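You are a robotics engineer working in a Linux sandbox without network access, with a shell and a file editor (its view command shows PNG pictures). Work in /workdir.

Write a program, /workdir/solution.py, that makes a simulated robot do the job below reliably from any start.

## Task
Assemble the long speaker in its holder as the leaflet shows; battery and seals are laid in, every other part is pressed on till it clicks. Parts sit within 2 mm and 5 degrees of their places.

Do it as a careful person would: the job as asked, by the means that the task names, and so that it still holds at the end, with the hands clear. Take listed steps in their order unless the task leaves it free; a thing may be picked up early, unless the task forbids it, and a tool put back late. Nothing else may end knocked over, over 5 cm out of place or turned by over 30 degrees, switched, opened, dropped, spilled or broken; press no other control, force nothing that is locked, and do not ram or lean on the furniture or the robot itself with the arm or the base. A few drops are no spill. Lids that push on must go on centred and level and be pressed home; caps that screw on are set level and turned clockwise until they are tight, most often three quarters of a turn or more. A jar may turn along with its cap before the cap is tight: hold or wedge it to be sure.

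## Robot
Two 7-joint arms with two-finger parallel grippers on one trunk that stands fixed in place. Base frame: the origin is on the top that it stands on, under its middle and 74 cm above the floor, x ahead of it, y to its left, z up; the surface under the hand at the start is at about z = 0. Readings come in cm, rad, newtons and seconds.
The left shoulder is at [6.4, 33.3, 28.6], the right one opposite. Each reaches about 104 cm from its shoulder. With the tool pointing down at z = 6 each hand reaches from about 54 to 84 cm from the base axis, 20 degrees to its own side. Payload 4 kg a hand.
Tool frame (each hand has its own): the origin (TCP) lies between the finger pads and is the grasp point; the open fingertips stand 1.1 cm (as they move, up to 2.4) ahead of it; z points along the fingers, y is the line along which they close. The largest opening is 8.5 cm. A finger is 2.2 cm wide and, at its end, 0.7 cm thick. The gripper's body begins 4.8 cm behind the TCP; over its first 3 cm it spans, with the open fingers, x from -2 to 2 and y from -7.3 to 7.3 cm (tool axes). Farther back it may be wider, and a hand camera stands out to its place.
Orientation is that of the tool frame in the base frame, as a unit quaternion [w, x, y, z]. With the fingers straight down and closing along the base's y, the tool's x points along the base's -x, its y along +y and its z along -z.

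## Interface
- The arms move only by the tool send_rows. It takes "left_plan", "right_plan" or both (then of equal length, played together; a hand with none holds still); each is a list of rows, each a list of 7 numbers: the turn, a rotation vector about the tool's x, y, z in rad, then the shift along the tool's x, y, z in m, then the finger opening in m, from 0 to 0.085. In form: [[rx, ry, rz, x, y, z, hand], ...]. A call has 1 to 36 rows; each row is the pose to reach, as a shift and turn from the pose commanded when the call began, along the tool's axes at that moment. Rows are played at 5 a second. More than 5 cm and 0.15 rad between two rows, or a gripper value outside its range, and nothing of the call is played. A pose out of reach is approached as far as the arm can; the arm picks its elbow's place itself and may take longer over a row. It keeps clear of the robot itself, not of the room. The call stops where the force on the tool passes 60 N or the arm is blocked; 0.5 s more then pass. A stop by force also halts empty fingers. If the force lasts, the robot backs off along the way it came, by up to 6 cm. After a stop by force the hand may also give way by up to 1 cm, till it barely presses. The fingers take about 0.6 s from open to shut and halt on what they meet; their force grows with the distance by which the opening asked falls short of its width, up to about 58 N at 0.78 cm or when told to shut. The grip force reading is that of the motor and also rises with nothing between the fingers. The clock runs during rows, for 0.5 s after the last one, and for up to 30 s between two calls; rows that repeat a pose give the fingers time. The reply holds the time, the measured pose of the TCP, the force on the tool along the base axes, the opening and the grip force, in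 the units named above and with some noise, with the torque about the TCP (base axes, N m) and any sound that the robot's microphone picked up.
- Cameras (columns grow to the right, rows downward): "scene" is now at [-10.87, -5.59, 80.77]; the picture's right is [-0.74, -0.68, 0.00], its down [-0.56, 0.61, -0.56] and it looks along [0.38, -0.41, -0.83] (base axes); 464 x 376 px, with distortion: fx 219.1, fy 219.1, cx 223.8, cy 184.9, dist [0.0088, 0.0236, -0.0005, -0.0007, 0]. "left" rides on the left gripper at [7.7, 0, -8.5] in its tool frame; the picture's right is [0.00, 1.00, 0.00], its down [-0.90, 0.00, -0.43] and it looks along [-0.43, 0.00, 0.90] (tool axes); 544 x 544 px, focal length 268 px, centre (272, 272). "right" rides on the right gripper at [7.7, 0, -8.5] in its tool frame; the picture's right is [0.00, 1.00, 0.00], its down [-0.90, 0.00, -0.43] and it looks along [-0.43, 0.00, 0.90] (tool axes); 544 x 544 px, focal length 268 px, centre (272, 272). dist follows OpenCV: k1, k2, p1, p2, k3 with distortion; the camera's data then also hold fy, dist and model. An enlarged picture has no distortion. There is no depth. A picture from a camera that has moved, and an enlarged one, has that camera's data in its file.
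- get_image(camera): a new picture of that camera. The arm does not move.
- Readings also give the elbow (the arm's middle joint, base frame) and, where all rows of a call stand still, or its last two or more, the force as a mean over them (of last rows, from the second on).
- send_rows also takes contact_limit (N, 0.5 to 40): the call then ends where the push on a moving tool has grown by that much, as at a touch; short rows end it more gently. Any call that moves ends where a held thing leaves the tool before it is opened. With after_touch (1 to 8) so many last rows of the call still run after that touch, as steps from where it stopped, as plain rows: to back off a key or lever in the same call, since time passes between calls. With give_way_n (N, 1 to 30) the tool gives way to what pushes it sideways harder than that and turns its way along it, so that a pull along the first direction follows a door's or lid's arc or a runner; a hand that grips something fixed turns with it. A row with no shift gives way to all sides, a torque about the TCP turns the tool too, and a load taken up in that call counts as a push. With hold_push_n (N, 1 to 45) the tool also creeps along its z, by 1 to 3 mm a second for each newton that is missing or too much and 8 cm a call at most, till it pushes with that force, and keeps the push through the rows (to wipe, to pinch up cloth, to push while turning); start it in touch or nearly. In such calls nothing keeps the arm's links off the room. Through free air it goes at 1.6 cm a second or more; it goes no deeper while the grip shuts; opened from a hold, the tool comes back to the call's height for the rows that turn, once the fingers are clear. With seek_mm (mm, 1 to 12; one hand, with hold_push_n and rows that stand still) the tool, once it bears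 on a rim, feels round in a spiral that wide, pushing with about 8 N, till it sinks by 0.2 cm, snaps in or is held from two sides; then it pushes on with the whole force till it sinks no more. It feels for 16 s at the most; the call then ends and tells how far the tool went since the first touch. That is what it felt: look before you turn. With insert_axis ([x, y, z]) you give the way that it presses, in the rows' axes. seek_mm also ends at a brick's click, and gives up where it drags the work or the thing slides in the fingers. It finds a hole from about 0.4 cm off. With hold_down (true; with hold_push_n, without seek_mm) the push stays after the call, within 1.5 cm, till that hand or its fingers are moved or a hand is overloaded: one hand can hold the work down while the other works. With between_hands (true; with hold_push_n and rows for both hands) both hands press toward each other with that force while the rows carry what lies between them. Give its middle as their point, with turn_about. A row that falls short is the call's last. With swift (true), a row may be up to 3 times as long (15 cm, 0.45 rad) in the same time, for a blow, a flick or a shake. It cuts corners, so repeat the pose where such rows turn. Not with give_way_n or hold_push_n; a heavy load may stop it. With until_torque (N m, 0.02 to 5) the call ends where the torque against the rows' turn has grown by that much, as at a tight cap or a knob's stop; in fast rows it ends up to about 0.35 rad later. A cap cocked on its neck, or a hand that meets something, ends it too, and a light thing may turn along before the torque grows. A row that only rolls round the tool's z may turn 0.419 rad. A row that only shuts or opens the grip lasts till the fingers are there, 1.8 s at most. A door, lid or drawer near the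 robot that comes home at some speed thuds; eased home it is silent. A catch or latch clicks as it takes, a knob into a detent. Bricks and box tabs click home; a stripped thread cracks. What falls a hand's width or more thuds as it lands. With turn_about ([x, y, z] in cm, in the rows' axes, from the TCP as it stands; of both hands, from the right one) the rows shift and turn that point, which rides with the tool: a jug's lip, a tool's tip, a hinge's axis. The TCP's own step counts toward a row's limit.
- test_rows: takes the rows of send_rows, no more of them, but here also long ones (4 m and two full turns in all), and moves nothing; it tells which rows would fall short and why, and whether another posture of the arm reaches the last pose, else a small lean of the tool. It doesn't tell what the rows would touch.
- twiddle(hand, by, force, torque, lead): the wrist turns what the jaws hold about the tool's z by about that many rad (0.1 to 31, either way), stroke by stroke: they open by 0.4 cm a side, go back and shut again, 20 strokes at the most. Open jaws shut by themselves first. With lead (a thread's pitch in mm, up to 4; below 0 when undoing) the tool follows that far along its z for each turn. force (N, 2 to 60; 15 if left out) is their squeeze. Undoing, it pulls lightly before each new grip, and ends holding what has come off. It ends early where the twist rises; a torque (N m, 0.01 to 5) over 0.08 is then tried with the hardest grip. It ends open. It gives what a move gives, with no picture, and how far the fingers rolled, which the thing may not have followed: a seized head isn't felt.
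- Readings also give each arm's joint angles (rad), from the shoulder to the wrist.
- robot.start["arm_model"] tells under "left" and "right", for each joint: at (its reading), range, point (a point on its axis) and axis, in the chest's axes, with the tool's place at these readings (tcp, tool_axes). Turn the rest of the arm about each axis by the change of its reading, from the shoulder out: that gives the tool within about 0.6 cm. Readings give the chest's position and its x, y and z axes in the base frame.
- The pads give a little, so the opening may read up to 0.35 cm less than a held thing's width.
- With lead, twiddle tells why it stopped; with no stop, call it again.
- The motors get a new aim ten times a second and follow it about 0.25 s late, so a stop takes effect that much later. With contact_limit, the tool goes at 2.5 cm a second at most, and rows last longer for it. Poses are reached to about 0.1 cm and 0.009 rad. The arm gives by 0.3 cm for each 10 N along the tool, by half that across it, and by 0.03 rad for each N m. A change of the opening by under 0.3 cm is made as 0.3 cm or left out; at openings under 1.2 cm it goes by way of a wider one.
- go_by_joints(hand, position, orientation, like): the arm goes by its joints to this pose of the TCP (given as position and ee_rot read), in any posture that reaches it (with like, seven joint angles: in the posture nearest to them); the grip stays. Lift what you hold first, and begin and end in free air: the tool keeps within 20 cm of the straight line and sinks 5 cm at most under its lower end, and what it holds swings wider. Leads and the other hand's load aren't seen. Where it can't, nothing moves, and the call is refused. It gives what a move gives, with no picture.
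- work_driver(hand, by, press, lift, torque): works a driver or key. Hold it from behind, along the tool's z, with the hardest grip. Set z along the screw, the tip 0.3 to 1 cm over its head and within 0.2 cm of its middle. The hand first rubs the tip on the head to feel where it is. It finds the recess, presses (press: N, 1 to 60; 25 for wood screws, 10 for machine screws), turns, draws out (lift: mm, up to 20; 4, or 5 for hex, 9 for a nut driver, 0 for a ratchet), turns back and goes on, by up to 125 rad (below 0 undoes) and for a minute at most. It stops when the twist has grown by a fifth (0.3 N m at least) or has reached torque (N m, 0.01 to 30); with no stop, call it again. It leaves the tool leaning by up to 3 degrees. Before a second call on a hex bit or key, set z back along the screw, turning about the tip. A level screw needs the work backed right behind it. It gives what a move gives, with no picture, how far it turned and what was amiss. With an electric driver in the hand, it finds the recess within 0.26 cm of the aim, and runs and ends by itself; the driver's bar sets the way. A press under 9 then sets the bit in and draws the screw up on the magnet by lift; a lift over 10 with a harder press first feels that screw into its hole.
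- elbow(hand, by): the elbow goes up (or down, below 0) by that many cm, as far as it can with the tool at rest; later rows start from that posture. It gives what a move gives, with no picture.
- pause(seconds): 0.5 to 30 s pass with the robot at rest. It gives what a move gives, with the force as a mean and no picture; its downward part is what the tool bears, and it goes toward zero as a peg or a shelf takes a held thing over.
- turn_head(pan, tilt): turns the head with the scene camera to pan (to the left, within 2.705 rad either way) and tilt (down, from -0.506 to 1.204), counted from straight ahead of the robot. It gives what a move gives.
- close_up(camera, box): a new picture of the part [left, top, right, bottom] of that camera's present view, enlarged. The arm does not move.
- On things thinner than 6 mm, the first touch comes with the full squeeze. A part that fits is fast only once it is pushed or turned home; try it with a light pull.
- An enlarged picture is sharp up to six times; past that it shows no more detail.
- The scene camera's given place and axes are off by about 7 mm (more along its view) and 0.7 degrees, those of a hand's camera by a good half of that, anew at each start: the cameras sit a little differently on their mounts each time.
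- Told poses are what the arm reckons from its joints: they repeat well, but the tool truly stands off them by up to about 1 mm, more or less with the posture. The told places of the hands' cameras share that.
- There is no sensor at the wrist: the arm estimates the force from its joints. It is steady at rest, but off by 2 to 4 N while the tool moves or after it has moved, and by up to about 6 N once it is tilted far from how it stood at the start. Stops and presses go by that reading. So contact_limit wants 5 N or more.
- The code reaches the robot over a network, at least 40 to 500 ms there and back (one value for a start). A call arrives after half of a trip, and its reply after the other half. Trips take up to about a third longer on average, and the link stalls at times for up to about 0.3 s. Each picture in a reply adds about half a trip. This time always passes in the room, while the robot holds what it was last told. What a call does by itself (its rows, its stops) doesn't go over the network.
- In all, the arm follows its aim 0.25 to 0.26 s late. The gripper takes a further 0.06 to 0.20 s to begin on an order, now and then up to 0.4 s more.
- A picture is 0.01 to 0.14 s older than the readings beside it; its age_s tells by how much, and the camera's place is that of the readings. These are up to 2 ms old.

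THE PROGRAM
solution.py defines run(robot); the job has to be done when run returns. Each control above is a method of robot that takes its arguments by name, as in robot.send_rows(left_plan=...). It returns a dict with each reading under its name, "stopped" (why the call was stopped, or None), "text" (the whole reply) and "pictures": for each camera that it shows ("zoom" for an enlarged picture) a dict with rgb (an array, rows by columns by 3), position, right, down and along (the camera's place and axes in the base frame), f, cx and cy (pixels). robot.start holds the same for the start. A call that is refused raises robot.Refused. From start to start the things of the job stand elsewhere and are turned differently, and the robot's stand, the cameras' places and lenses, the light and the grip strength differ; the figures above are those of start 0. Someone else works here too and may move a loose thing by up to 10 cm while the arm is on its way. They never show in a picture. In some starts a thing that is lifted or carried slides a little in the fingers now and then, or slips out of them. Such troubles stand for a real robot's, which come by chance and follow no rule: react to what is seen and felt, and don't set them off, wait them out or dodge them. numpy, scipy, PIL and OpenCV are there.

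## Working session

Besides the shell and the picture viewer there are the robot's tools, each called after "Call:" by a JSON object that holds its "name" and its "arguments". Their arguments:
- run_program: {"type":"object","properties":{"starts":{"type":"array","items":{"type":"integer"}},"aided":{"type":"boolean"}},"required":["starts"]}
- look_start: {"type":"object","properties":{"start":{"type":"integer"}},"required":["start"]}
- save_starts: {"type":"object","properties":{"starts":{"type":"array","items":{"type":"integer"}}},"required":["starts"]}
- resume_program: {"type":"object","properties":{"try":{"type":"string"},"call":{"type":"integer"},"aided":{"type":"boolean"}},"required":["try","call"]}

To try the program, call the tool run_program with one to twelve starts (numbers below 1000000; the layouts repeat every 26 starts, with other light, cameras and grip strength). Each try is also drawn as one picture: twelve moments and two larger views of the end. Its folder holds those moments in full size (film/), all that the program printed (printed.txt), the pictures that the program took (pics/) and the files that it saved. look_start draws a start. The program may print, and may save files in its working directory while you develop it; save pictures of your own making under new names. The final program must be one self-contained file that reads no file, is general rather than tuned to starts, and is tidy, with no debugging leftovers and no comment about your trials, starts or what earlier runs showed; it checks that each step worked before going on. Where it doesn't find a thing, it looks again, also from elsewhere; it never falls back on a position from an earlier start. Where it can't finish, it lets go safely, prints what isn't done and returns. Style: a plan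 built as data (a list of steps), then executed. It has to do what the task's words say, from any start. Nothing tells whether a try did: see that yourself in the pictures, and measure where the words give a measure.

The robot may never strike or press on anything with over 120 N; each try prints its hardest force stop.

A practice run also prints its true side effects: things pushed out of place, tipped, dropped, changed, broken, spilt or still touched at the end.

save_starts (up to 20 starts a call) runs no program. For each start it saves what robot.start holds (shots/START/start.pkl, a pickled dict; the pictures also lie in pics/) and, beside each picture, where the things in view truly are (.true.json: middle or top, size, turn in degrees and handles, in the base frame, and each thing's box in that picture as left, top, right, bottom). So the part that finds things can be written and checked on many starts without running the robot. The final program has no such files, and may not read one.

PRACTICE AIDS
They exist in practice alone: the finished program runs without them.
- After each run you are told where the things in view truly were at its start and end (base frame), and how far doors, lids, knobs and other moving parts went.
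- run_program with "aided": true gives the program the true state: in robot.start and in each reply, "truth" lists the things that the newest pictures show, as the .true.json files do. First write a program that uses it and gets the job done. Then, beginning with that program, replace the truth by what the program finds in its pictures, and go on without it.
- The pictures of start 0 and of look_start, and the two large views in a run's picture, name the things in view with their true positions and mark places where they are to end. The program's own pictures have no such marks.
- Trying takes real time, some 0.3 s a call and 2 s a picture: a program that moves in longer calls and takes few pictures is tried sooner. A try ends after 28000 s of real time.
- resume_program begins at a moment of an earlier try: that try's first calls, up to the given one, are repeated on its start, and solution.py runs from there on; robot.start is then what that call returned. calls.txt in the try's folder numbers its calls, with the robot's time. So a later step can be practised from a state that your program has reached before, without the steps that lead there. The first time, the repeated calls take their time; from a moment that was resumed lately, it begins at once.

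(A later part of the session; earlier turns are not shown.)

```bash
cd /workdir && cat src/e_room.py src/f_survey.py
```

```text
# ---------------------------------------------------------------- keeping clear of things

TRUNK = Shape(50.0, *(rod(x, y, 12.2, 0, 33) for x, y, _ in SHOULDER.values()), rod(0, 0, 11.8, 0, 8),
              Block(-2, 0, 19.4, 6.4, 6.5, 11.5), Block(-1.5, 0, 7, 4, 11, 35), Block(-6, 0, 10, 4, 35, 65),
              Block(-10, 0, 22, 22, 65, 95))
IDLE_ARM = Shape(50.0, rod(0, 0, 14.8, 22, 76))
# The walls, the shelf and the neighbouring job, in the holder's frame.
SURROUNDINGS = Shape(50.0, Block(81.5, 0, 40, 200, 0, 200), Block(0, 64.5, 300, 40, 0, 200), Block(42, -79, 80, 80, 0, 200),
                     Block(-39.7, 7.5, 20, 28, 0, 5), Block(-31.2, 7.5, 1.5, 21, 0, 14.8), Block(-85, 10, 80, 40, 0, 12),
                     Block(-80, 34, 90, 22, 0, 33))
LEAFLET = Shape(0.6, Block(0, 0, 42, 30.6, -0.6, 0, edges="top"))
LEAFLET_SLANT = np.radians(60)
DETOURS = (0, 0.6, 1.5, 2.2, 3, 4, 5, -2, 6, 7.5, -4, 10, -7, 14, -10, 18, 23, 28, 34)


def leaflet_frame(foot):
    """The leaflet's pose from that of the middle of its lower edge."""
    slant = Rotation.from_euler("x", LEAFLET_SLANT).as_matrix()
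    return foot @ pose(slant @ (0, 15.3, 0), slant)


def clearance(balls, things):
    """The least distance from the balls (x, y, z, radius) to any of the (shape, frame) pairs, up to 3 cm."""
    least = 3.0
    for shape, frame in things:
        centres = carry(inverse(frame), balls[:, :3])
        near = np.maximum(shape.low - centres, centres - shape.high).max(1) < balls[:, 3] + least
        if near.any():
            least = min(least, (shape.distance(centres[near]) - balls[near, 3]).min())
    return least


def placed(frame, balls):
    return np.c_[carry(frame, balls[:, :3]), balls[:, 3]]


def room_for(side, tool, balls, things):
    """The clearance of the hand's balls and of its arm at a tool pose."""
    idle = IDLE_ARM, pose(SHOULDER[side] * (1, -1, 0))
    return clearance(np.vstack([placed(tool, balls), arm_balls(side, joints_for(side, tool))]), [idle, *things])


def as_balls(points, radius=0.0):
    return np.c_[points, np.full(len(points), radius)]


@cache
def balls_of(shape):
    """Points all over a shape's bounding box, as balls."""
    return as_balls(grid(shape.low, shape.high, 1.5))


def bottom(tool, balls):
    return (placed(tool, balls) @ (0, 0, 1, -1)).min()


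def lifted(side, tool, balls, things, floor):
    """The tool pose raised till the hand is over the floor, or as far towards that as there is room."""
    needed = min(room_for(side, tool, balls, things), 1.0) - 0.2
    while bottom(tool, balls) < floor:
        higher = shifted(tool, 1.5 * UP)
        if not reaches(side, higher, 6) or room_for(side, higher, balls, things) < needed:
            break
        tool = higher
    return tool


def postures(stops, stride):
    """Joint angles along straight lines through the stops, the first one left out."""
    return [joints for first, last in zip(stops, stops[1:])
            for joints in np.linspace(first, last, int(np.abs(last - first)[:6].max() / stride) + 2)[1:]]


def bends(first, last):
    """Lists of postures to pass between two others: none, then ever wider and higher ones."""
    yield []
    chance = np.random.default_rng(0)
    for size in np.linspace(0.1, 1, 150):
        for count in (1, 2):
            on_line = first + np.sort(chance.random((count, 1)), axis=0) * (last - first)
            aside = chance.normal((0, -0.5, 0, 0, 0, 0.3, 0), (0.4, 0.4, 0, 0.6, 0.3, 0.4, 0.5), (count, 7))
            yield list(np.clip(on_line + size * aside, np.r_[JOINT_LOW[:6], -9], np.r_[JOINT_HIGH[:6], 9]))


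def swing_route(hand, goal, balls, things, floor):
    """A tool pose over the hand, and postures from there to over the goal; none where there is no way."""
    ends = [lifted(hand.side, tool, balls, things, floor) for tool in (hand.pose, goal)]
    first, last = (joints_for(hand.side, tool) for tool in ends)
    first[6] += hand.winding()
    lowest = min(floor - 1, *(bottom(tool, balls) - 0.5 for tool in ends))
    spare = [room_for(hand.side, tool, balls, things) - 0.2 for tool in ends]

    def clear(joints):
        tool = tool_at(hand.side, joints)
        needed = min(2.0, *(room + 3 * np.abs(joints - end)[:6].max() for room, end in zip(spare, (first, last))))
        return bottom(tool, balls) > lowest and room_for(hand.side, tool, balls, things) > needed

    for stops in ([first, *between_ends, last] for between_ends in bends(first, last)):
        if all(clear(joints) for count in (5, 50) for a, b in zip(stops, stops[1:]) for joints in np.linspace(a, b, count)):
            return ends[0], postures(stops, 0.9)
    return ends[0], []


def safe_height(side, tool, balls, things, floor, margin, detours):
    """The tool pose moved up or down as little as it takes to be in reach and clear of everything, if it can be."""
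    lowest = floor + tool[2, 3] - bottom(tool, balls)
    for change in detours:
        there = at_height(tool, max(lowest, tool[2, 3]) + change)
        if there[2, 3] >= lowest and reaches(side, there, 6) and room_for(side, there, balls, things) > margin:
            return there
    return None


def courses(hand, goal):
    """Lists of tool poses from the hand to the goal: the straight one, then ever longer ones with a bend."""
    start, joints = hand.pose, joints_for(hand.side, goal) - joints_for(hand.side, hand.pose)
    spin = joints[0] - joints[6] + hand.winding()
    spin += (yaw_of(goal) - yaw_of(start) - spin + np.pi) % (2 * np.pi) - np.pi
    tilt = step_of(inverse(start) @ pose(start[:3, 3], turn("z", -spin) @ goal[:3, :3]))
    height = min(start[2, 3], goal[2, 3])
    first, last = np.r_[start[:2, 3], 0], np.r_[goal[:2, 3], 1]
    strides = np.array([2, 2, 0.1 / max(abs(spin), np.linalg.norm(tilt), 0.01)])

    def through(*stops):
        marks = [a + (b - a) * share for a, b in zip(stops, stops[1:])
                 for share in np.linspace(0, 1, int(np.abs((b - a) / strides).max()) + 1, endpoint=False)]
        return [flat_pose(x, y, height, spin * share) @ pose(axes=start[:3, :3]) @ nudge(tilt * share)
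                for x, y, share in [*marks, last]]

    yield through(first, last)
    bends = [np.array([x, y]) for x in range(12, 53, 8) for y in range(-72, 73, 8)]
    bends.sort(key=lambda bend: np.linalg.norm(bend - first[:2]) ** 2 + np.linalg.norm(bend - last[:2]) ** 2)
    for bend in bends[:50]:
        yield through(first, np.r_[bend, 0.5], last)
        yield through(first, np.r_[bend, 0], np.r_[bend, 1], last)


def route(hand, goal, balls, things, floor):
    """Tool poses from over the hand to over the goal, each at a safe height; none where there is no way."""
    for (margin, detours), course in product(((0.8, DETOURS[:11]), (0.8, DETOURS), (0.1, DETOURS)), courses(hand, goal)):
        way = list(takewhile(lambda tool: tool is not None,
                             (safe_height(hand.side, tool, balls, things, floor, margin, detours) for tool in course)))
        if len(way) == len(course):
            return [at_height(tool, max(near[2, 3] for near in way[max(k - 2, 0):k + 3])) for k, tool in enumerate(way)]
    return []


# ---------------------------------------------------------------- choosing how to hold a part

LEANS = np.radians([0, 5, -5, 10, -10, 15, -15, 20, -20, 25, -25, 30, -30, 35, -35, 40, -40, 45, 50])
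HOVER = 4.5
PAD = grid(np.array([-1.1, 0, -2]), np.array([1.1, 0, 0]), 0.05)


@dataclass(frozen=True, eq=False)
class Hold:
    """One way to hold a part: the hand, the grip, the lean about the closing line and the tool's pose in the part's frame."""
    side: str
    grip: Grip
    lean: float
    tool: np.ndarray

    @property
    def cost(self):
        return (self.lean / (0.2 if self.lean > 0 else 0.15)) ** 2 + self.grip.cost

    def resembles(self, other):
        return other is not None and self.side == other.side and np.abs(self.tool - other.tool).max() < 0.25


def tool_on(grip, flip, lean):
    """The tool's pose in a grip, with the camera on one side or, if flipped, on the other."""
    axes = turn("z", grip.direction + (np.pi / 2 if flip else -np.pi / 2)) @ DOWN @ turn("y", lean)
    pad = (PAD + tip_ahead(grip.width) * UP) @ axes.T
    height = grip.low - pad[:, 2].min()
    patch = pad[pad[:, 2] + height <= grip.high].mean(0)
    return pose((grip.x - patch[0], grip.y - patch[1], height), axes)


@cache
def holds_of(kind, grips):
    return [Hold(side, grip, lean, tool_on(grip, flip, lean)) for lean in LEANS for side in SHOULDER for grip in grips
            if grip.leans[0] <= abs(lean) <= grip.leans[1]
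            for flip in (False, True) if not flip or grip.x or grip.y or kind.turns == 1]


def twins(kind, frame):
    """The frames in which the part looks as it does in this one."""
    return [frame @ flat_pose(0, 0, 0, 2 * np.pi * k / kind.turns) for k in range(kind.turns)]


def turned_over(kind, frame):
    return turned_about(frame, kind.shape.middle, np.pi * frame[:3, 0])


def ways_up(kind, frame):
    return [frame, turned_over(kind, frame)] if kind.reversible else [frame]


def twin_like(kind, frame, other):
    """Of all the frames in which the part looks as in this one, the one that is turned most like the other."""
    frame = max(ways_up(kind, frame), key=lambda way: way[:3, 2] @ other[:3, 2])
    axes, step = frame[:3, :3].T @ other[:3, :3], 1e-6 if kind.turns == ROUND else 2 * np.pi / kind.turns
    return frame @ flat_pose(0, 0, 0, step * round(np.arctan2(axes[1, 0] - axes[0, 1], axes[0, 0] + axes[1, 1]) / step))


def grip_on(skin, low, aside):
    """A grip along x on a skin's points, down to a height and aside of the origin; none where it would not hold."""
    under = skin[(np.abs(skin[:, 1] - aside) < 1.15) & (skin[:, 2] > low - 0.05)]
    inner = under[(np.abs(under[:, 1] - aside) < 0.85) & (under[:, 2] > low + 0.27)]
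    if len(inner) < 8 or not np.ptp(under[:, 0]) - 0.15 < np.ptp(inner[:, 0]) < WIDE_OPEN - Grip.gape:
        return None
    patches = [inner[side * inner[:, 0] > (side * inner[:, 0]).max() - 0.07, 1:] for side in BOTH]
    start, end = np.max([patch.min(0) for patch in patches], 0), np.min([patch.max(0) for patch in patches], 0)
    width, (y, height) = np.ptp(inner[:, 0]), (start + end) / 2
    skew = np.linalg.norm(np.maximum(start - end, 0)) / max(width, 0.1)
    cost = 25 * skew + 12 * max(0.8 - (max(end[1], height) - low), 0) + 0.5 * abs(y) + 1.5 * abs(y - aside)
    return None if skew > 0.6 else Grip(inner[:, 0].min() + width / 2, ALONG, round(width, 1), low, max(end[1], height),
                                        seats=False, y=aside, cost=cost)


def grabs(kind, frame):
    """Holds by which a part can be taken however it lies: a ring by its wall, the others by opposite sides."""
    shape = kind.shape
    if kind is SEAL:
        holds = [replace(hold, tool=twin @ hold.tool) for hold in holds_of(kind, kind.grips) for twin in twins(kind, np.eye(4))]
        return [hold for hold in holds if (frame @ hold.tool)[2, 2] < -0.7]
    level = facing(frame[:3, 2])[:, 1] if kind.turns == ROUND else frame[:3, np.abs(frame[2, :3]).argmin()]
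    holds = []
    for yaw in np.arctan2(level[1], level[0]) + np.arange(0, np.pi, np.pi / 12):
        base = inverse(frame) @ flat_pose(*carry(frame, shape.middle)[:2], 0, yaw)
        skin = carry(inverse(base), shape.skin)
        lows = np.linspace(skin[:, 2].min() + 0.05, skin[:, 2].max() - 0.38, 6)
        grips = (grip_on(skin, low, share * shape.radius) for low in lows for share in (0, 0.3, -0.3, 0.6, -0.6))
        for grip in filter(None, grips):
            tools = [(lean, base @ tool_on(grip, flip, lean)) for flip in (False, True) for lean in (0, *LEANS[3:])]
            holds += [Hold(side, variant, lean, tool) for variant in (grip, replace(grip, gape=0.34, cost=grip.cost + 2.5))
                      for lean, tool in tools for side in SHOULDER]
    return holds


def straddles(kind, frame, hold):
    """Whether the open fingers come down clear of the part itself."""
    balls = placed(frame @ hold.tool, gripper_balls(hold.grip.opening))
    return clearance(np.vstack([balls + (0, 0, height, 0) for height in (0, 0.3, 0.7)]), [(kind.shape, frame)]) > 0.1


def summits(kind, frame):
    """Points on top of a part however it lies: one by its middle, the others round about."""
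    shape, skin = kind.shape, carry(frame, kind.shape.skin)
    aims = carry(frame, [shape.middle, *(0.3 * shape.middle + 0.7 * shape.corners)])
    return skin[list(dict.fromkeys((skin[:, 2] - 0.7 * np.linalg.norm((skin - aim)[:, :2], axis=1)).argmax() for aim in aims))]


def turned_up(kind, frame, hold):
    """The part's frame after the hold has turned it as far towards upright as the hand can lean."""
    def turned(way):
        axis, up = (frame @ hold.tool)[:3, 1], way[:3, 2]
        angle = (np.arctan2(np.cross(up, UP) @ axis, up[2] - (up @ axis) * axis[2]) + 2.2) % (2 * np.pi) - 2.2
        return nudge(np.r_[0, 0, 0, axis * np.clip(angle, -0.66 - hold.lean, 1.19 - hold.lean)]) @ frame

    return min(map(turned, ways_up(kind, frame)), key=lambda result: lean_of(kind, result))


def lean_of(kind, frame):
    """How far the part is from upright."""
    return min(tilt_of(frame), np.pi - tilt_of(frame)) if kind.reversible else tilt_of(frame)


def landing(kind, frame, hold):
    """The part's frame, turned as it is, over the origin and as low as the table lets the hold go; and its drop."""
    frame = shifted(frame, -np.r_[carry(frame, kind.shape.middle)[:2], carry(frame, kind.shape.skin)[:, 2].min()])
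    drop = -min(0, *(bottom(frame @ hold.tool, gripper_balls(round(hold.grip.width + more, 2))) for more in (0, 1.0)))
    return shifted(frame, drop * UP), drop


def strain(side, tool, opening, things, needed):
    """How awkward it is to bring the tool straight down to a pose; infinite where it cannot be done."""
    path = [shifted(tool, height * UP) for height in (0, HOVER + 2, 1.2, 3)]
    if not all(reaches(side, there) for there in path[:2]):
        return np.inf
    balls, room = gripper_balls(round(opening, 2)), 3.0
    for there in path:
        room = min(room, room_for(side, there, balls, things))
        if room < needed or bottom(there, balls) < -0.1:
            return np.inf
    joints, wrist_room = joints_for(side, tool), room_for(side, path[1], balls[balls[:, 3] > 2.5], things)
    return (2 * max(0.6 - room, 0) + 40 * max(min(needed + 0.4, 0.1) - room, 0) + 0.7 * (3 - wrist_room)
            + 2 * max(abs(joints[6]) - 2, 0) ** 2 + 6 * max(0.8 - joints[3], 0) + 5 * max(abs(joints[0]) - 1.7, 0))


def best_twin(hold, frames, opening, things, needed, wrist=None):
    """The strain and the frame of the handiest of a part's twin frames, for the last joint at that angle if given."""
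    costs = [strain(hold.side, frame @ hold.tool, opening, things, needed)
             + (0 if wrist is None else 0.3 * abs(joints_for(hold.side, frame @ hold.tool)[6] - wrist)) for frame in frames]
    return min(costs), frames[int(np.argmin(costs))]


# ---------------------------------------------------------------- finding things on the table

# For each colour: the logarithms of red and of blue over green (up to twice these), their leeway, and green's range.
COLOURS = {"orange": ((0.5, -0.65), 0.4, 40, 230), "red": ((0.6, -0.12), 0.4, 12, 160),
           "blue": ((-0.45, 0.38), 0.42, 30, 230), "green": ((-0.65, -0.45), 0.45, 30, 210),
           "copper": ((0.35, -0.55), 0.5, 25, 261), "black": ((0, -0.03), 0.3, 0, 145),
           "white": ((0, -0.05), 0.27, 90, 261)}
FIRST_OUTLOOKS = [(side, pose((38.3, y, 43.5), turn("z", np.pi) @ DOWN))
                  for side, y in (("right", -25), ("right", -10), ("left", 10), ("right", -35))]


@cache
def outlooks():
    """Hands and tool poses from which to look over the table."""
    return [(side, pose(SHOULDER[side] * (1, 1, 0) + turn("z", swing) @ (out, 0, height), turn("z", swing + yaw) @ DOWN))
            for side in SHOULDER for swing in np.linspace(-2.1, 2.1, 15)
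            for out, height in ((27, 26), (27, 38), (37, 38), (44, 24), (54, 20)) for yaw in (np.pi, 2.1, -2.1, 1.2, -1.2)]


def in_sight(tool, spots, things):
    """How well the camera on a tool at this pose would see each of the spots, from 0 to 1."""
    camera, spots = tool @ MOUNT, spots + 0.5 * UP
    local, rays = carry(inverse(camera), spots), camera[:3, 3] - spots
    worth = (np.abs(local[:, :2]).max(1) < 0.9 * local[:, 2]) * np.clip(55 * rays[:, 2] / (rays ** 2).sum(1), 0, 1) ** 2
    for shape, frame in [(gripper_shape(WIDE_OPEN), tool), *things]:
        back, seen = inverse(frame), worth > 0
        worth[seen] *= ~shape.hides(carry(back, camera[:3, 3]), carry(back, spots[seen]), 0.2)
    return worth


def likely_places(view, shape, turns, spots):
    """Frames on the table among the spots where the view's edges are like those of the shape; the best first."""
    cell = 0.13 if shape.radius < 6 else 0.3
    low, high = spots[:, :2].min(0) - shape.radius - 1, spots[:, :2].max(0) + shape.radius + 1
    axes = [a + cell * np.arange(fft.next_fast_len(int((b - a) / cell))) for a, b in zip(low, high)]
    cells = np.stack(np.meshgrid(*axes), axis=-1)
    points, directions = shape.edges_seen(1e4 * UP)
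    yaws = np.linspace(0, 2 * np.pi / turns, 1 if turns == ROUND else int(min(3 * shape.radius / cell, 72) / turns), endpoint=False)
    levels = np.round(points[:, 2] / 0.7)
    layers = [(here, edge_spectrum(view, np.dstack([cells, np.full(cells.shape[:2], points[here, 2].mean())])))
              for here in (levels == level for level in set(levels)) if here.mean() > 0.15]
    best, best_yaw = np.zeros((2, *cells.shape[:2]))
    for yaw in yaws:
        back = turn("z", -yaw)
        scores = fft.ifft2(sum(field * pattern_spectrum(points[here] @ back / cell, directions[here] @ back, field.shape)
                               for here, field in layers)).real
        best, best_yaw = np.maximum(scores, best), np.where(scores > best, yaw, best_yaw)
    peaks = map(tuple, np.argwhere((best == cv2.dilate(best, np.ones((9, 9)))) & (best > 0.08 * len(points))))
    frames = [flat_pose(*cells[peak], 0, best_yaw[peak]) for peak in sorted(peaks, key=lambda peak: -best[peak])]
    return [frame for frame in frames if np.linalg.norm(spots - frame[:3, 3], axis=1).min() < 2.2]


def edge_spectrum(view, points):
    """The spectrum of the unexplained edges that the view shows on a flat grid of points."""
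    pixels = view.project(points)
    edges = edge_field(sample(view.tone, pixels)) * view.unexplained(pixels)[..., None]
    return fft.fft2(cv2.GaussianBlur(edges, (0, 0), 0.9).view(np.complex64)[..., 0])


def pattern_spectrum(points, directions, size):
    """What to multiply an edge spectrum by, to match it with edges at these points of its grid."""
    pattern = np.zeros(size, np.complex64)
    columns, rows, _ = np.rint(points).astype(int).T
    np.add.at(pattern, (rows, columns), -doubled(directions) @ (1, 1j))
    return fft.fft2(pattern).conj()


def colours_fit(view, shape, frame, may_be_hidden=False):
    """Whether the shape's faces are in view and have their colours, glare aside."""
    eye = carry(inverse(frame), view.eye)
    for colour, points in shape.paint.items():
        points = carry(frame, points[~shape.hides(eye, points)])
        seen = view.shows(points)
        hidden = seen.sum() <= 0.4 * len(seen)
        if len(points) < 5 or hidden and may_be_hidden:
            continue
        if hidden:
            return False
        red, green, blue = sample(view.rgb, view.project(points[None, seen]))[0].T + 5.0
        hue, leeway, darkest, brightest = COLOURS[colour]
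        off = np.linalg.norm(np.log([red / green, blue / green]).T[:, None] - np.outer(np.linspace(1, 2, 9), hue), axis=2)
        if np.mean((off.min(1) < leeway) & (darkest < green) & (green < brightest)) < 0.3:
            return False
    return True


def sightings(view, shape, turns, spots):
    """Fits of the shape to unknown things that the view shows upright on the table; the best borne out first."""
    likely = (frame for frame in likely_places(view, shape, turns, spots)
              if clearance(as_balls(carry(frame, [shape.high[2] * UP])), view.known) > 0.25 and colours_fit(view, shape, frame))
    frames = [fit([view], shape, frame, lying_leeway(turns), reach=0.3).frame for frame in islice(likely, 6)]
    return sorted((Fit(frame, view.evidence(shape, frame)) for frame in frames), key=lambda found: -found.match)


def locate(view, kind, frame):
    """Fits the kind to what lies upright near the frame, and tells how well the view bears that out."""
    frame = find([view], kind.shape, frame, lying_leeway(kind.turns)).frame
    return Fit(frame, view.evidence(kind.shape, frame))


def recognise(view, kind, place):
    """The best fit of the kind to what lies upright on the table near the place."""
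    spots = place * (1, 1, 0) + lattice(*[np.linspace(-0.6, 0.6, 5) * kind.shape.radius] * 2)
    fits = [locate(view, kind, seen.frame @ flat_pose(0, 0, 0, yaw))
            for seen in sightings(view, kind.shape, kind.turns, spots)[:1]
            for yaw in ((0, np.pi) if kind.turns == 1 else (0,))]
    return max(fits, key=lambda found: found.match, default=Fit(pose(place), 0.0))


def lying_leeway(turns):
    """How far a thing on the table may be from where it seems to lie."""
    return 0.3, 0.3, 0.03, 0.003, 0.003, 0.08 * (turns != ROUND)


def lattice(xs, ys):
    return np.array([(x, y, 0) for x in xs for y in ys], float)
```

```bash
cd /workdir && cat src/f_tumbled.py src/g_scene.py
```

```text
# ---------------------------------------------------------------- finding a part that has fallen

PATCH, CELLS_PER_RADIUS = 120, 24


def odd_places(view):
    """Places where the view shows unexplained edges that run in more than one direction, each with a strength."""
    field = edge_field(view.tone)
    view.unexplained(np.zeros((1, 1, 2)))
    field *= cv2.erode(view.mask, np.ones((3, 3)))[..., None]
    field *= np.linalg.norm(field, axis=2, keepdims=True)
    amount, bias = (cv2.GaussianBlur(part, (0, 0), 9) for part in (np.linalg.norm(field, axis=2), field))
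    strength = amount - np.linalg.norm(bias, axis=2)
    peaks = np.argwhere((strength == cv2.dilate(strength, np.ones((21, 21)))) & (strength > 0.04))
    return [(view.spot_behind(peak[::-1]), strength[tuple(peak)]) for peak in peaks]


def texture(tone):
    """The fine detail of a picture's brightness, which soft shadows leave alone, and its hues."""
    light = tone.mean(2, keepdims=True)
    return np.dstack([1.5 * (light[..., 0] - cv2.GaussianBlur(light, (0, 0), 5)), 2.5 * cv2.GaussianBlur(tone - light, (0, 0), 1.5)])


def changes(before, view):
    """Which pixels of the view are unlike what an earlier view from the same place shows there."""
    earlier, kernel = sample(before.tone, before.project(view.points_at(3))), np.ones((3, 3))
    pair = texture(view.tone - np.median(view.tone - earlier, axis=(0, 1))), texture(earlier)
    beyond = np.max([np.maximum(a - cv2.dilate(b, kernel), cv2.erode(b, kernel) - a) for a, b in (pair, pair[::-1])], axis=(0, 3))
    return np.float32(cv2.GaussianBlur(beyond.clip(0, 0.15), (0, 0), 1.5) > 0.05)


@cache
def aspects(kind):
    """How a kind looks from all sides: each view's axes, edge points and directions; edges that fall together count once."""
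    shape, views, result = kind.shape, [], []
    for polar in np.linspace(0, np.pi, 19 if kind.turns == ROUND else 13):
        count = 1 if kind.turns == ROUND else max(4 * round(6 * np.sin(polar)) // kind.turns, 1)
        views += [turn("z", 2 * np.pi * k / count / kind.turns) @ turn("y", polar) for k in range(count)]
    stride, width = int(0.5 * shape.radius / CELLS_PER_RADIUS / shape.spacing) + 1, shape.radius / CELLS_PER_RADIUS
    for axes in views:
        points, directions = (values[::stride] for values in shape.edges_seen(shape.middle + 22 * axes[:, 2]))
        points, directions = (points - shape.middle) @ axes, directions @ axes[:, :2]
        lengths, directions = np.linalg.norm(directions, axis=1), unit(directions)
        nearness = np.exp(-((points[:, None, :2] - points[:, :2]) ** 2).sum(2) / (2 * width ** 2))
        crowd = (nearness * (directions @ directions.T) ** 2) @ lengths * stride * shape.spacing / (2.5 * width)
        result.append((axes, points, directions * np.sqrt(lengths / np.maximum(crowd, 1))[:, None]))
    return result


def guesses(view, kind, place):
    """Frames near the place, turned any way, in which the kind's edges are like those in the view; the best first."""
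    shape, cell, far, scored = kind.shape, kind.shape.radius / CELLS_PER_RADIUS, np.linalg.norm(view.eye - place), []
    spectra = np.array([pattern_spectrum(points * far / (far - points[:, 2:]) / cell, directions, (PATCH, PATCH))
                        / np.linalg.norm(directions) for _, points, directions in aspects(kind)], np.complex64)
    cells = cell * np.stack(np.meshgrid(*[np.arange(PATCH) - PATCH / 2] * 2, [0]), axis=-1)[:, :, 0]
    view, near = copy(view), np.linalg.norm(cells, axis=2) < shape.radius + 0.5
    view.tone = cv2.GaussianBlur(view.tone, (0, 0), 0.3 * cell * view.focal / view.depth(place))
    for roll in np.linspace(0, 2 * np.pi, 48, endpoint=False):
        plane = pose(place, facing(view.eye - place) @ turn("z", roll))
        scores = fft.ifft2(edge_spectrum(view, carry(plane, cells)) * spectra).real[:, near]
        scored += [(score.max(), plane, cells[near][score.argmax()], aspect[0]) for score, aspect in zip(scores, aspects(kind))]
    chosen = []
    for _, plane, middle, axes in sorted(scored, key=lambda entry: -entry[0]):
        frame = plane @ pose(middle, axes.T) @ pose(-shape.middle)
        if all(angle_between(twin_like(kind, frame, other), other) > 0.4 for other in chosen):
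            chosen.append(frame)
            yield frame


def rested(view, shape, frame):
    """The frame moved along the line of sight to the nearest place where the shape rests on something."""
    middle, skin = carry(frame, shape.middle), carry(frame, shape.skin)
    sight = unit(middle - view.eye)
    steps = np.arange(-7, 0.01, 0.07) / -sight[2] - skin[:, 2].min() / sight[2]
    slim = (skin + (middle - skin) * (1, 1, 0) * 0.12 / shape.radius)[::len(skin) // 300 + 1]
    near = [thing for thing in view.known[1:] if clearance(as_balls(middle + np.outer(steps, sight), shape.radius), [thing]) < 0]
    free = np.array([clearance(as_balls(slim + step * sight), near) > -0.05 for step in steps])
    return shifted(frame, min(steps[free & ~np.r_[free[1:], False]], key=abs, default=0) * sight)


def squared(kind, frame):
    """The frame turned about the part's middle so that those of its axes that are nearly level are quite so."""
    up = frame[2, :3]
    sizes = np.r_[[np.hypot(*up[:2])] * 2, abs(up[2])] if kind.turns == ROUND else np.abs(up)
    nearly_up = frame[:3, :3] @ unit(up * (sizes > 0.33))
    return turned_about(frame, kind.shape.middle, -np.arccos(min(nearly_up[2], 1)) * facing(nearly_up)[:, 1])


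def refined(view, shape, frame):
    """Fits the shape to what lies near the frame, however it is turned, and sets it on what is under it."""
    frame = rested(view, shape, frame)
    for depth, swing in ((0.7, 0.12), (0.05, 0.05)):
        middle = carry(frame, shape.middle)
        leeway, pivot = (0.12, 0.12, depth, swing, swing, swing), pose(middle, facing(view.eye - middle))
        frame = rested(view, shape, find([view], shape, frame, leeway, pivot, max(0.02 * shape.radius, 0.05)).frame)
    return frame


def merit(view, shape, frame):
    """How much more speaks for the shape lying in this frame than against it."""
    return (view.support(shape, frame)[1] - 0.35).sum() * shape.spacing * min(view.evidence(shape, frame) / 0.4, 1)


def realigned(view, shape, frame, leeway=(0.2, 0.2, 0.1, 0, 0, 0.06)):
    """Fits the shape to what lies near the frame, leaning as it does there."""
    frame = rested(view, shape, frame)
    return find([view], shape, frame, leeway, pose(carry(frame, shape.middle))).frame


@cache
def evened(kind):
    """A domed kind as it is sought while it is not known which end is up: with both ends alike."""
    body = kind.shape.blocks[0]
    return replace(kind, shape=Shape(kind.shape.spacing, replace(body, bevel=body.bevel / 2, edges="top foot side")))


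def right_way_round(view, kind, frame, likely_up):
    """The frame of a domed part or that turned over: a rounded end is shaded differently at its rim, a flat one is not."""
    shape, sight = kind.shape, unit(view.eye - frame[:3, 3])
    away, facing_eye = sorted((frame, turned_over(kind, frame)), key=lambda way: way[:3, 2] @ sight)
    if facing_eye[:3, 2] @ sight < 0.35:
        return max(away, facing_eye, key=lambda way: way[:3, 2] @ likely_up)
    circle = np.array([turn("z", angle)[:, 0] for angle in np.linspace(0, 2 * np.pi, 96, endpoint=False)])
    rings = np.array([(shape.high[0] - inset) * circle + shape.high[2] * UP for inset in (0.45, 0.35, 0.25, 0.08)])
    tones, places = (values.reshape(4, 16, 6, 3).mean(2) for values in (sample(view.tone, view.project(carry(facing_eye, rings))), rings))
    uneven = tones - places @ np.linalg.lstsq(places[:3].reshape(-1, 3), tones[:3].reshape(-1, 3), rcond=None)[0]
    return facing_eye if np.median(np.linalg.norm(uneven[3] - uneven[2], axis=1)) > 0.052 else away


def identify(view, kind, place, earlier=None, may_be_hidden=True):
    """The best fit of the kind to what lies near the place, however it lies; a square lie is the likelier one.

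    An earlier look, as a view and the frame found in it, has its say too.
    """
    kind = evened(kind) if kind.domed else kind
    shape = kind.shape
    frames = [recognise(view, kind, place).frame, *(refined(view, shape, frame) for frame in islice(guesses(view, kind, place), 7))]
    frames = sorted(frames, key=lambda frame: -merit(view, shape, frame))[:3]
    frames += [realigned(view, shape, earlier[1])] if earlier else []
    squares = [realigned(view, shape, realigned(view, shape, squared(kind, frame)), (0.05, 0.05, 0.01, 0, 0, 0.02))
               for frame in frames]
    merits = np.array([merit(view, shape, frame) for frame in frames + squares])
    if earlier:
        merits += [merit(earlier[0], shape, realigned(earlier[0], shape, frame)) for frame in frames + squares]
    frame = (frames + squares)[np.argmax(merits * np.repeat([1, 1.2], len(frames)))]
    frame = min(ways_up(kind, frame), key=tilt_of)
    if kind.domed:
        frame = right_way_round(view, kind, frame, earlier[1][:3, 2] if earlier else UP)
    return Fit(frame, view.evidence(shape, frame) * colours_fit(view, shape, frame, may_be_hidden))


# ---------------------------------------------------------------- the plan

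@dataclass(frozen=True)
class Step:
    """A part and its seat (x, y, z of its underside) in the shell's frame.

    Once it is less than entry over the seat it is past every edge that could catch it. A part that does not click is
    only laid in; a ring goes over a collar of the given radius.
    """
    name: str
    kind: Kind
    seat: tuple
    entry: float
    free_along: bool = False
    clicks: bool = True
    collar: float = 0.0


PLAN = [
    Step("battery", BATTERY, (-5.0, 0, 1.2), 0.35, clicks=False),
    Step("battery clip", CLIP, (-3.6, 0, 1.9), 0.3, free_along=True),
    Step("board", BOARD, (4.8, 0, 1.8), 0.35),
    Step("module", MODULE, (2.1, 0, 1.96), 0.27, free_along=True),
    Step("baffle", BAFFLE, (0, 0, 4.23), 0.35),
    Step("first seal", SEAL, (-6.6, 0, 5.23), 0.55, clicks=False, collar=1.8),
    Step("second seal", SEAL, (2.8, 0, 5.23), 0.55, clicks=False, collar=1.8),
    Step("first driver", DRIVER, (-6.6, 0, 3.78), 0.45),
    Step("second driver", DRIVER, (2.8, 0, 3.78), 0.45),
    Step("bass disc", DISC, (-1.9, 0, 4.73), 0.3),
    Step("button", BUTTON, (7.6, -1.5, 5.35), 0.4),
    Step("knob", KNOB, (7.6, 1.1, 5.35), 0.4),
    Step("grille", GRILLE, (-1.9, 0, 5.23), 0.35),
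]


@cache
def assembly(steps):
    """The shell with the parts of these steps in their seats."""
    return Shape(0.1, *SHELL.blocks, *(block.moved(*step.seat) for step in steps for block in step.kind.shape.blocks))


@cache
def in_holder(steps):
    return Shape(0.15, *assembly(steps).blocks, *HOLDER.blocks)


# ---------------------------------------------------------------- what lies where

REGRIP_COST, CLEARING_COST = 5.0, 20.0
UPRIGHT = 0.04


@dataclass(eq=False)
class Part:
    """A loose part. One that has fallen keeps the view in which it was found; a doubtful one may be something else.

    One that was seen to be new on the holder needs no second look.
    """
    kind: Kind
    frame: np.ndarray
    view: View = None
    doubtful: bool = False
    on_holder: bool = False
    lost: bool = False

    @property
    def middle(self):
        return carry(self.frame, self.kind.shape.middle)


class Scene:
    """The furniture, the shell with the steps done so far, and the loose parts that have been seen."""

    def __init__(self):
        self.furniture = [(TRUNK, np.eye(4))]
        self.bench, self.shell = None, None
        self.loose, self.done, self.decoys = [], (), []

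    @property
    def todo(self):
        return PLAN[len(self.done):]

    def things(self, without=None):
        built = [] if self.shell is None else [(assembly(self.done), self.shell), (HOLDER, self.shell)]
        return self.furniture + built + [(part.kind.shape, part.frame) for part in self.loose if part is not without]

    def obstacles(self, without):
        """The things as a passing hand takes them: all but the furniture are solid boxes."""
        return self.furniture + [(shape.hull, frame) for shape, frame in self.things(without)[len(self.furniture):]]

    def parts(self, kind):
        return [part for part in self.loose if part.kind is kind]

    def missing(self, kind):
        return sum(step.kind is kind for step in self.todo) > len(self.parts(kind))

    def over_shell(self, place):
        return HOLDER.box.outside(carry(inverse(self.shell), place)) < 0

    def move_shell(self, frame):
        for part in self.loose:
            if part.on_holder:
                part.frame = on_table(frame) @ inverse(self.shell) @ part.frame
        self.shell = on_table(frame)

    def align(self, view):
        """Puts the shell where this view shows it, so that what else the view shows fits in with it."""
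        found = find([view], in_holder(self.done), self.shell, (0.25, 0.25, 0.02, 0, 0, 0.003), grain=0.08)
        if found.match > 0.45 and len(view.edges(in_holder(self.done), found.frame)[0]) > 80:
            self.move_shell(found.frame)

    def taken(self, kind, frame):
        """Whether something known lies at the frame that could be mistaken for a part of this kind."""
        seats = [self.shell @ pose(step.seat) for step in self.done if step.kind is kind]
        return any(gap(other, frame) < 1.2 for other in [*seats, *self.decoys, *(part.frame for part in self.loose)])

    def table_spots(self):
        """Places on the table where a part might lie."""
        spots = carry(self.bench, lattice(range(-30, 58, 3), range(-33, 41, 3)))
        fixed = [*self.furniture, (HOLDER, self.shell)]
        return spots[[clearance(np.array([[*spot[:2], 0.5, 0]]), fixed) > 0.2 for spot in spots]]

    def shell_spots(self):
        """Places on the holder and the shell where a part might have fallen, each as high as what is there."""
        spots = lattice(np.arange(-11, 11.1, 2.75), (-4.3, 0, 4.3)) + 0.8 * UP
        for block in assembly(self.done).blocks:
            spots[:, 2] = np.maximum(spots[:, 2], block.top * (block.outside(spots) < 0))
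        return carry(self.shell, spots)

    def free_frames(self, part, lie, room):
        """For each place on the table, the nearest first, the frames in which the part has that much room in that lie."""
        shape, things = part.kind.shape, self.things(part)
        places = carry(self.bench, lattice(range(-24, 41, 4), range(-24, 21, 4)))
        for place in sorted(places, key=lambda place: np.linalg.norm(place - [part.middle, self.shell[:3, 3]], axis=1).sum()):
            if clearance(as_balls([place]), things) > room:
                frames = [flat_pose(*place, yaw) @ lie for yaw in np.arange(0, 2 * np.pi, np.pi / 12)]
                yield [frame for frame in frames if clearance(placed(frame, balls_of(shape)), things) > room]

    def spot_for(self, part, first, lie=np.eye(4), second=None):
        """A frame at which the first hold can lay the part down in that lie, and the second can take it up."""
        things, start = self.things(part), joints_for(first.side, part.frame @ first.tool)
        for frames in chain(self.free_frames(part, lie, 2.8), self.free_frames(part, lie, 1.2)):
            for frame in sorted(frames, key=lambda frame: np.abs(joints_for(first.side, frame @ first.tool) - start).max()):
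                if best_twin(first, [frame], first.grip.width + 1.0, things, 0.8)[0] < 1.5 and (second is None or best_twin(
                        second, twins(part.kind, frame) if tilt_of(lie) < UPRIGHT else [frame],
                        second.grip.width + 1.0, things, 0.8)[0] < 1.5):
                    return frame
        return None

    def round_about(self, part):
        """The things as they hem a part in: the shell is solid from outside, and has thick walls from inside."""
        inside = CAVITY.outside(carry(inverse(self.shell), part.middle)) < 0
        return [*self.things(part), (THICK_WALLS if inside else SHELL.hull, self.shell)]

    def pick_strain(self, hold, part, frames, slack=0.0):
        """Loose things may be brushed aside for a pick, but not the shell or the holder."""
        needed = (-0.03 if self.over_shell(part.middle) else -0.3) - slack
        return best_twin(hold, frames, hold.grip.opening, self.round_about(part), needed)

    def slides(self, part):
        """Level shifts that the part has room for, each with the cost of taking it from there."""
        kind, things = part.kind, self.round_about(part)
        skin = carry(part.frame, kind.shape.skin[::len(kind.shape.skin) // 400 + 1]) + 0.15 * UP
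        touching = min(clearance(as_balls(skin), things), 0) - 0.06
        holds = [hold for hold in grabs(kind, part.frame) if hold.side == "left" and not hold.lean]
        holds = sorted((hold for hold in holds if straddles(kind, part.frame, hold)), key=lambda hold: hold.cost)[:60]
        hands = [(hold.cost, placed(part.frame @ hold.tool, gripper_balls(hold.grip.opening))) for hold in holds]
        for yaw in yaw_of(self.shell) + np.arange(0, 2 * np.pi, np.pi / 8):
            shifts = np.outer(np.arange(0.25, 5.1, 0.25), turn("z", yaw)[:, 0])
            for shift in list(takewhile(lambda shift: clearance(as_balls(skin + shift), things) > touching, shifts))[::-3]:
                yield shift, min((cost + 30 * max(0.2 - clearance(balls + np.r_[shift, 0], things), 0) for cost, balls in hands), default=0)

    def seat_strain(self, hold, step, part, wrist=None):
        if not hold.grip.seats:
            return np.inf, None
        frames = twins(step.kind, self.shell @ pose(step.seat + hold.grip.drop * UP))[:1 if hold.grip.slide else None]
        return best_twin(hold, frames, hold.grip.width + hold.grip.slack, self.things(part), -0.03, wrist)
```

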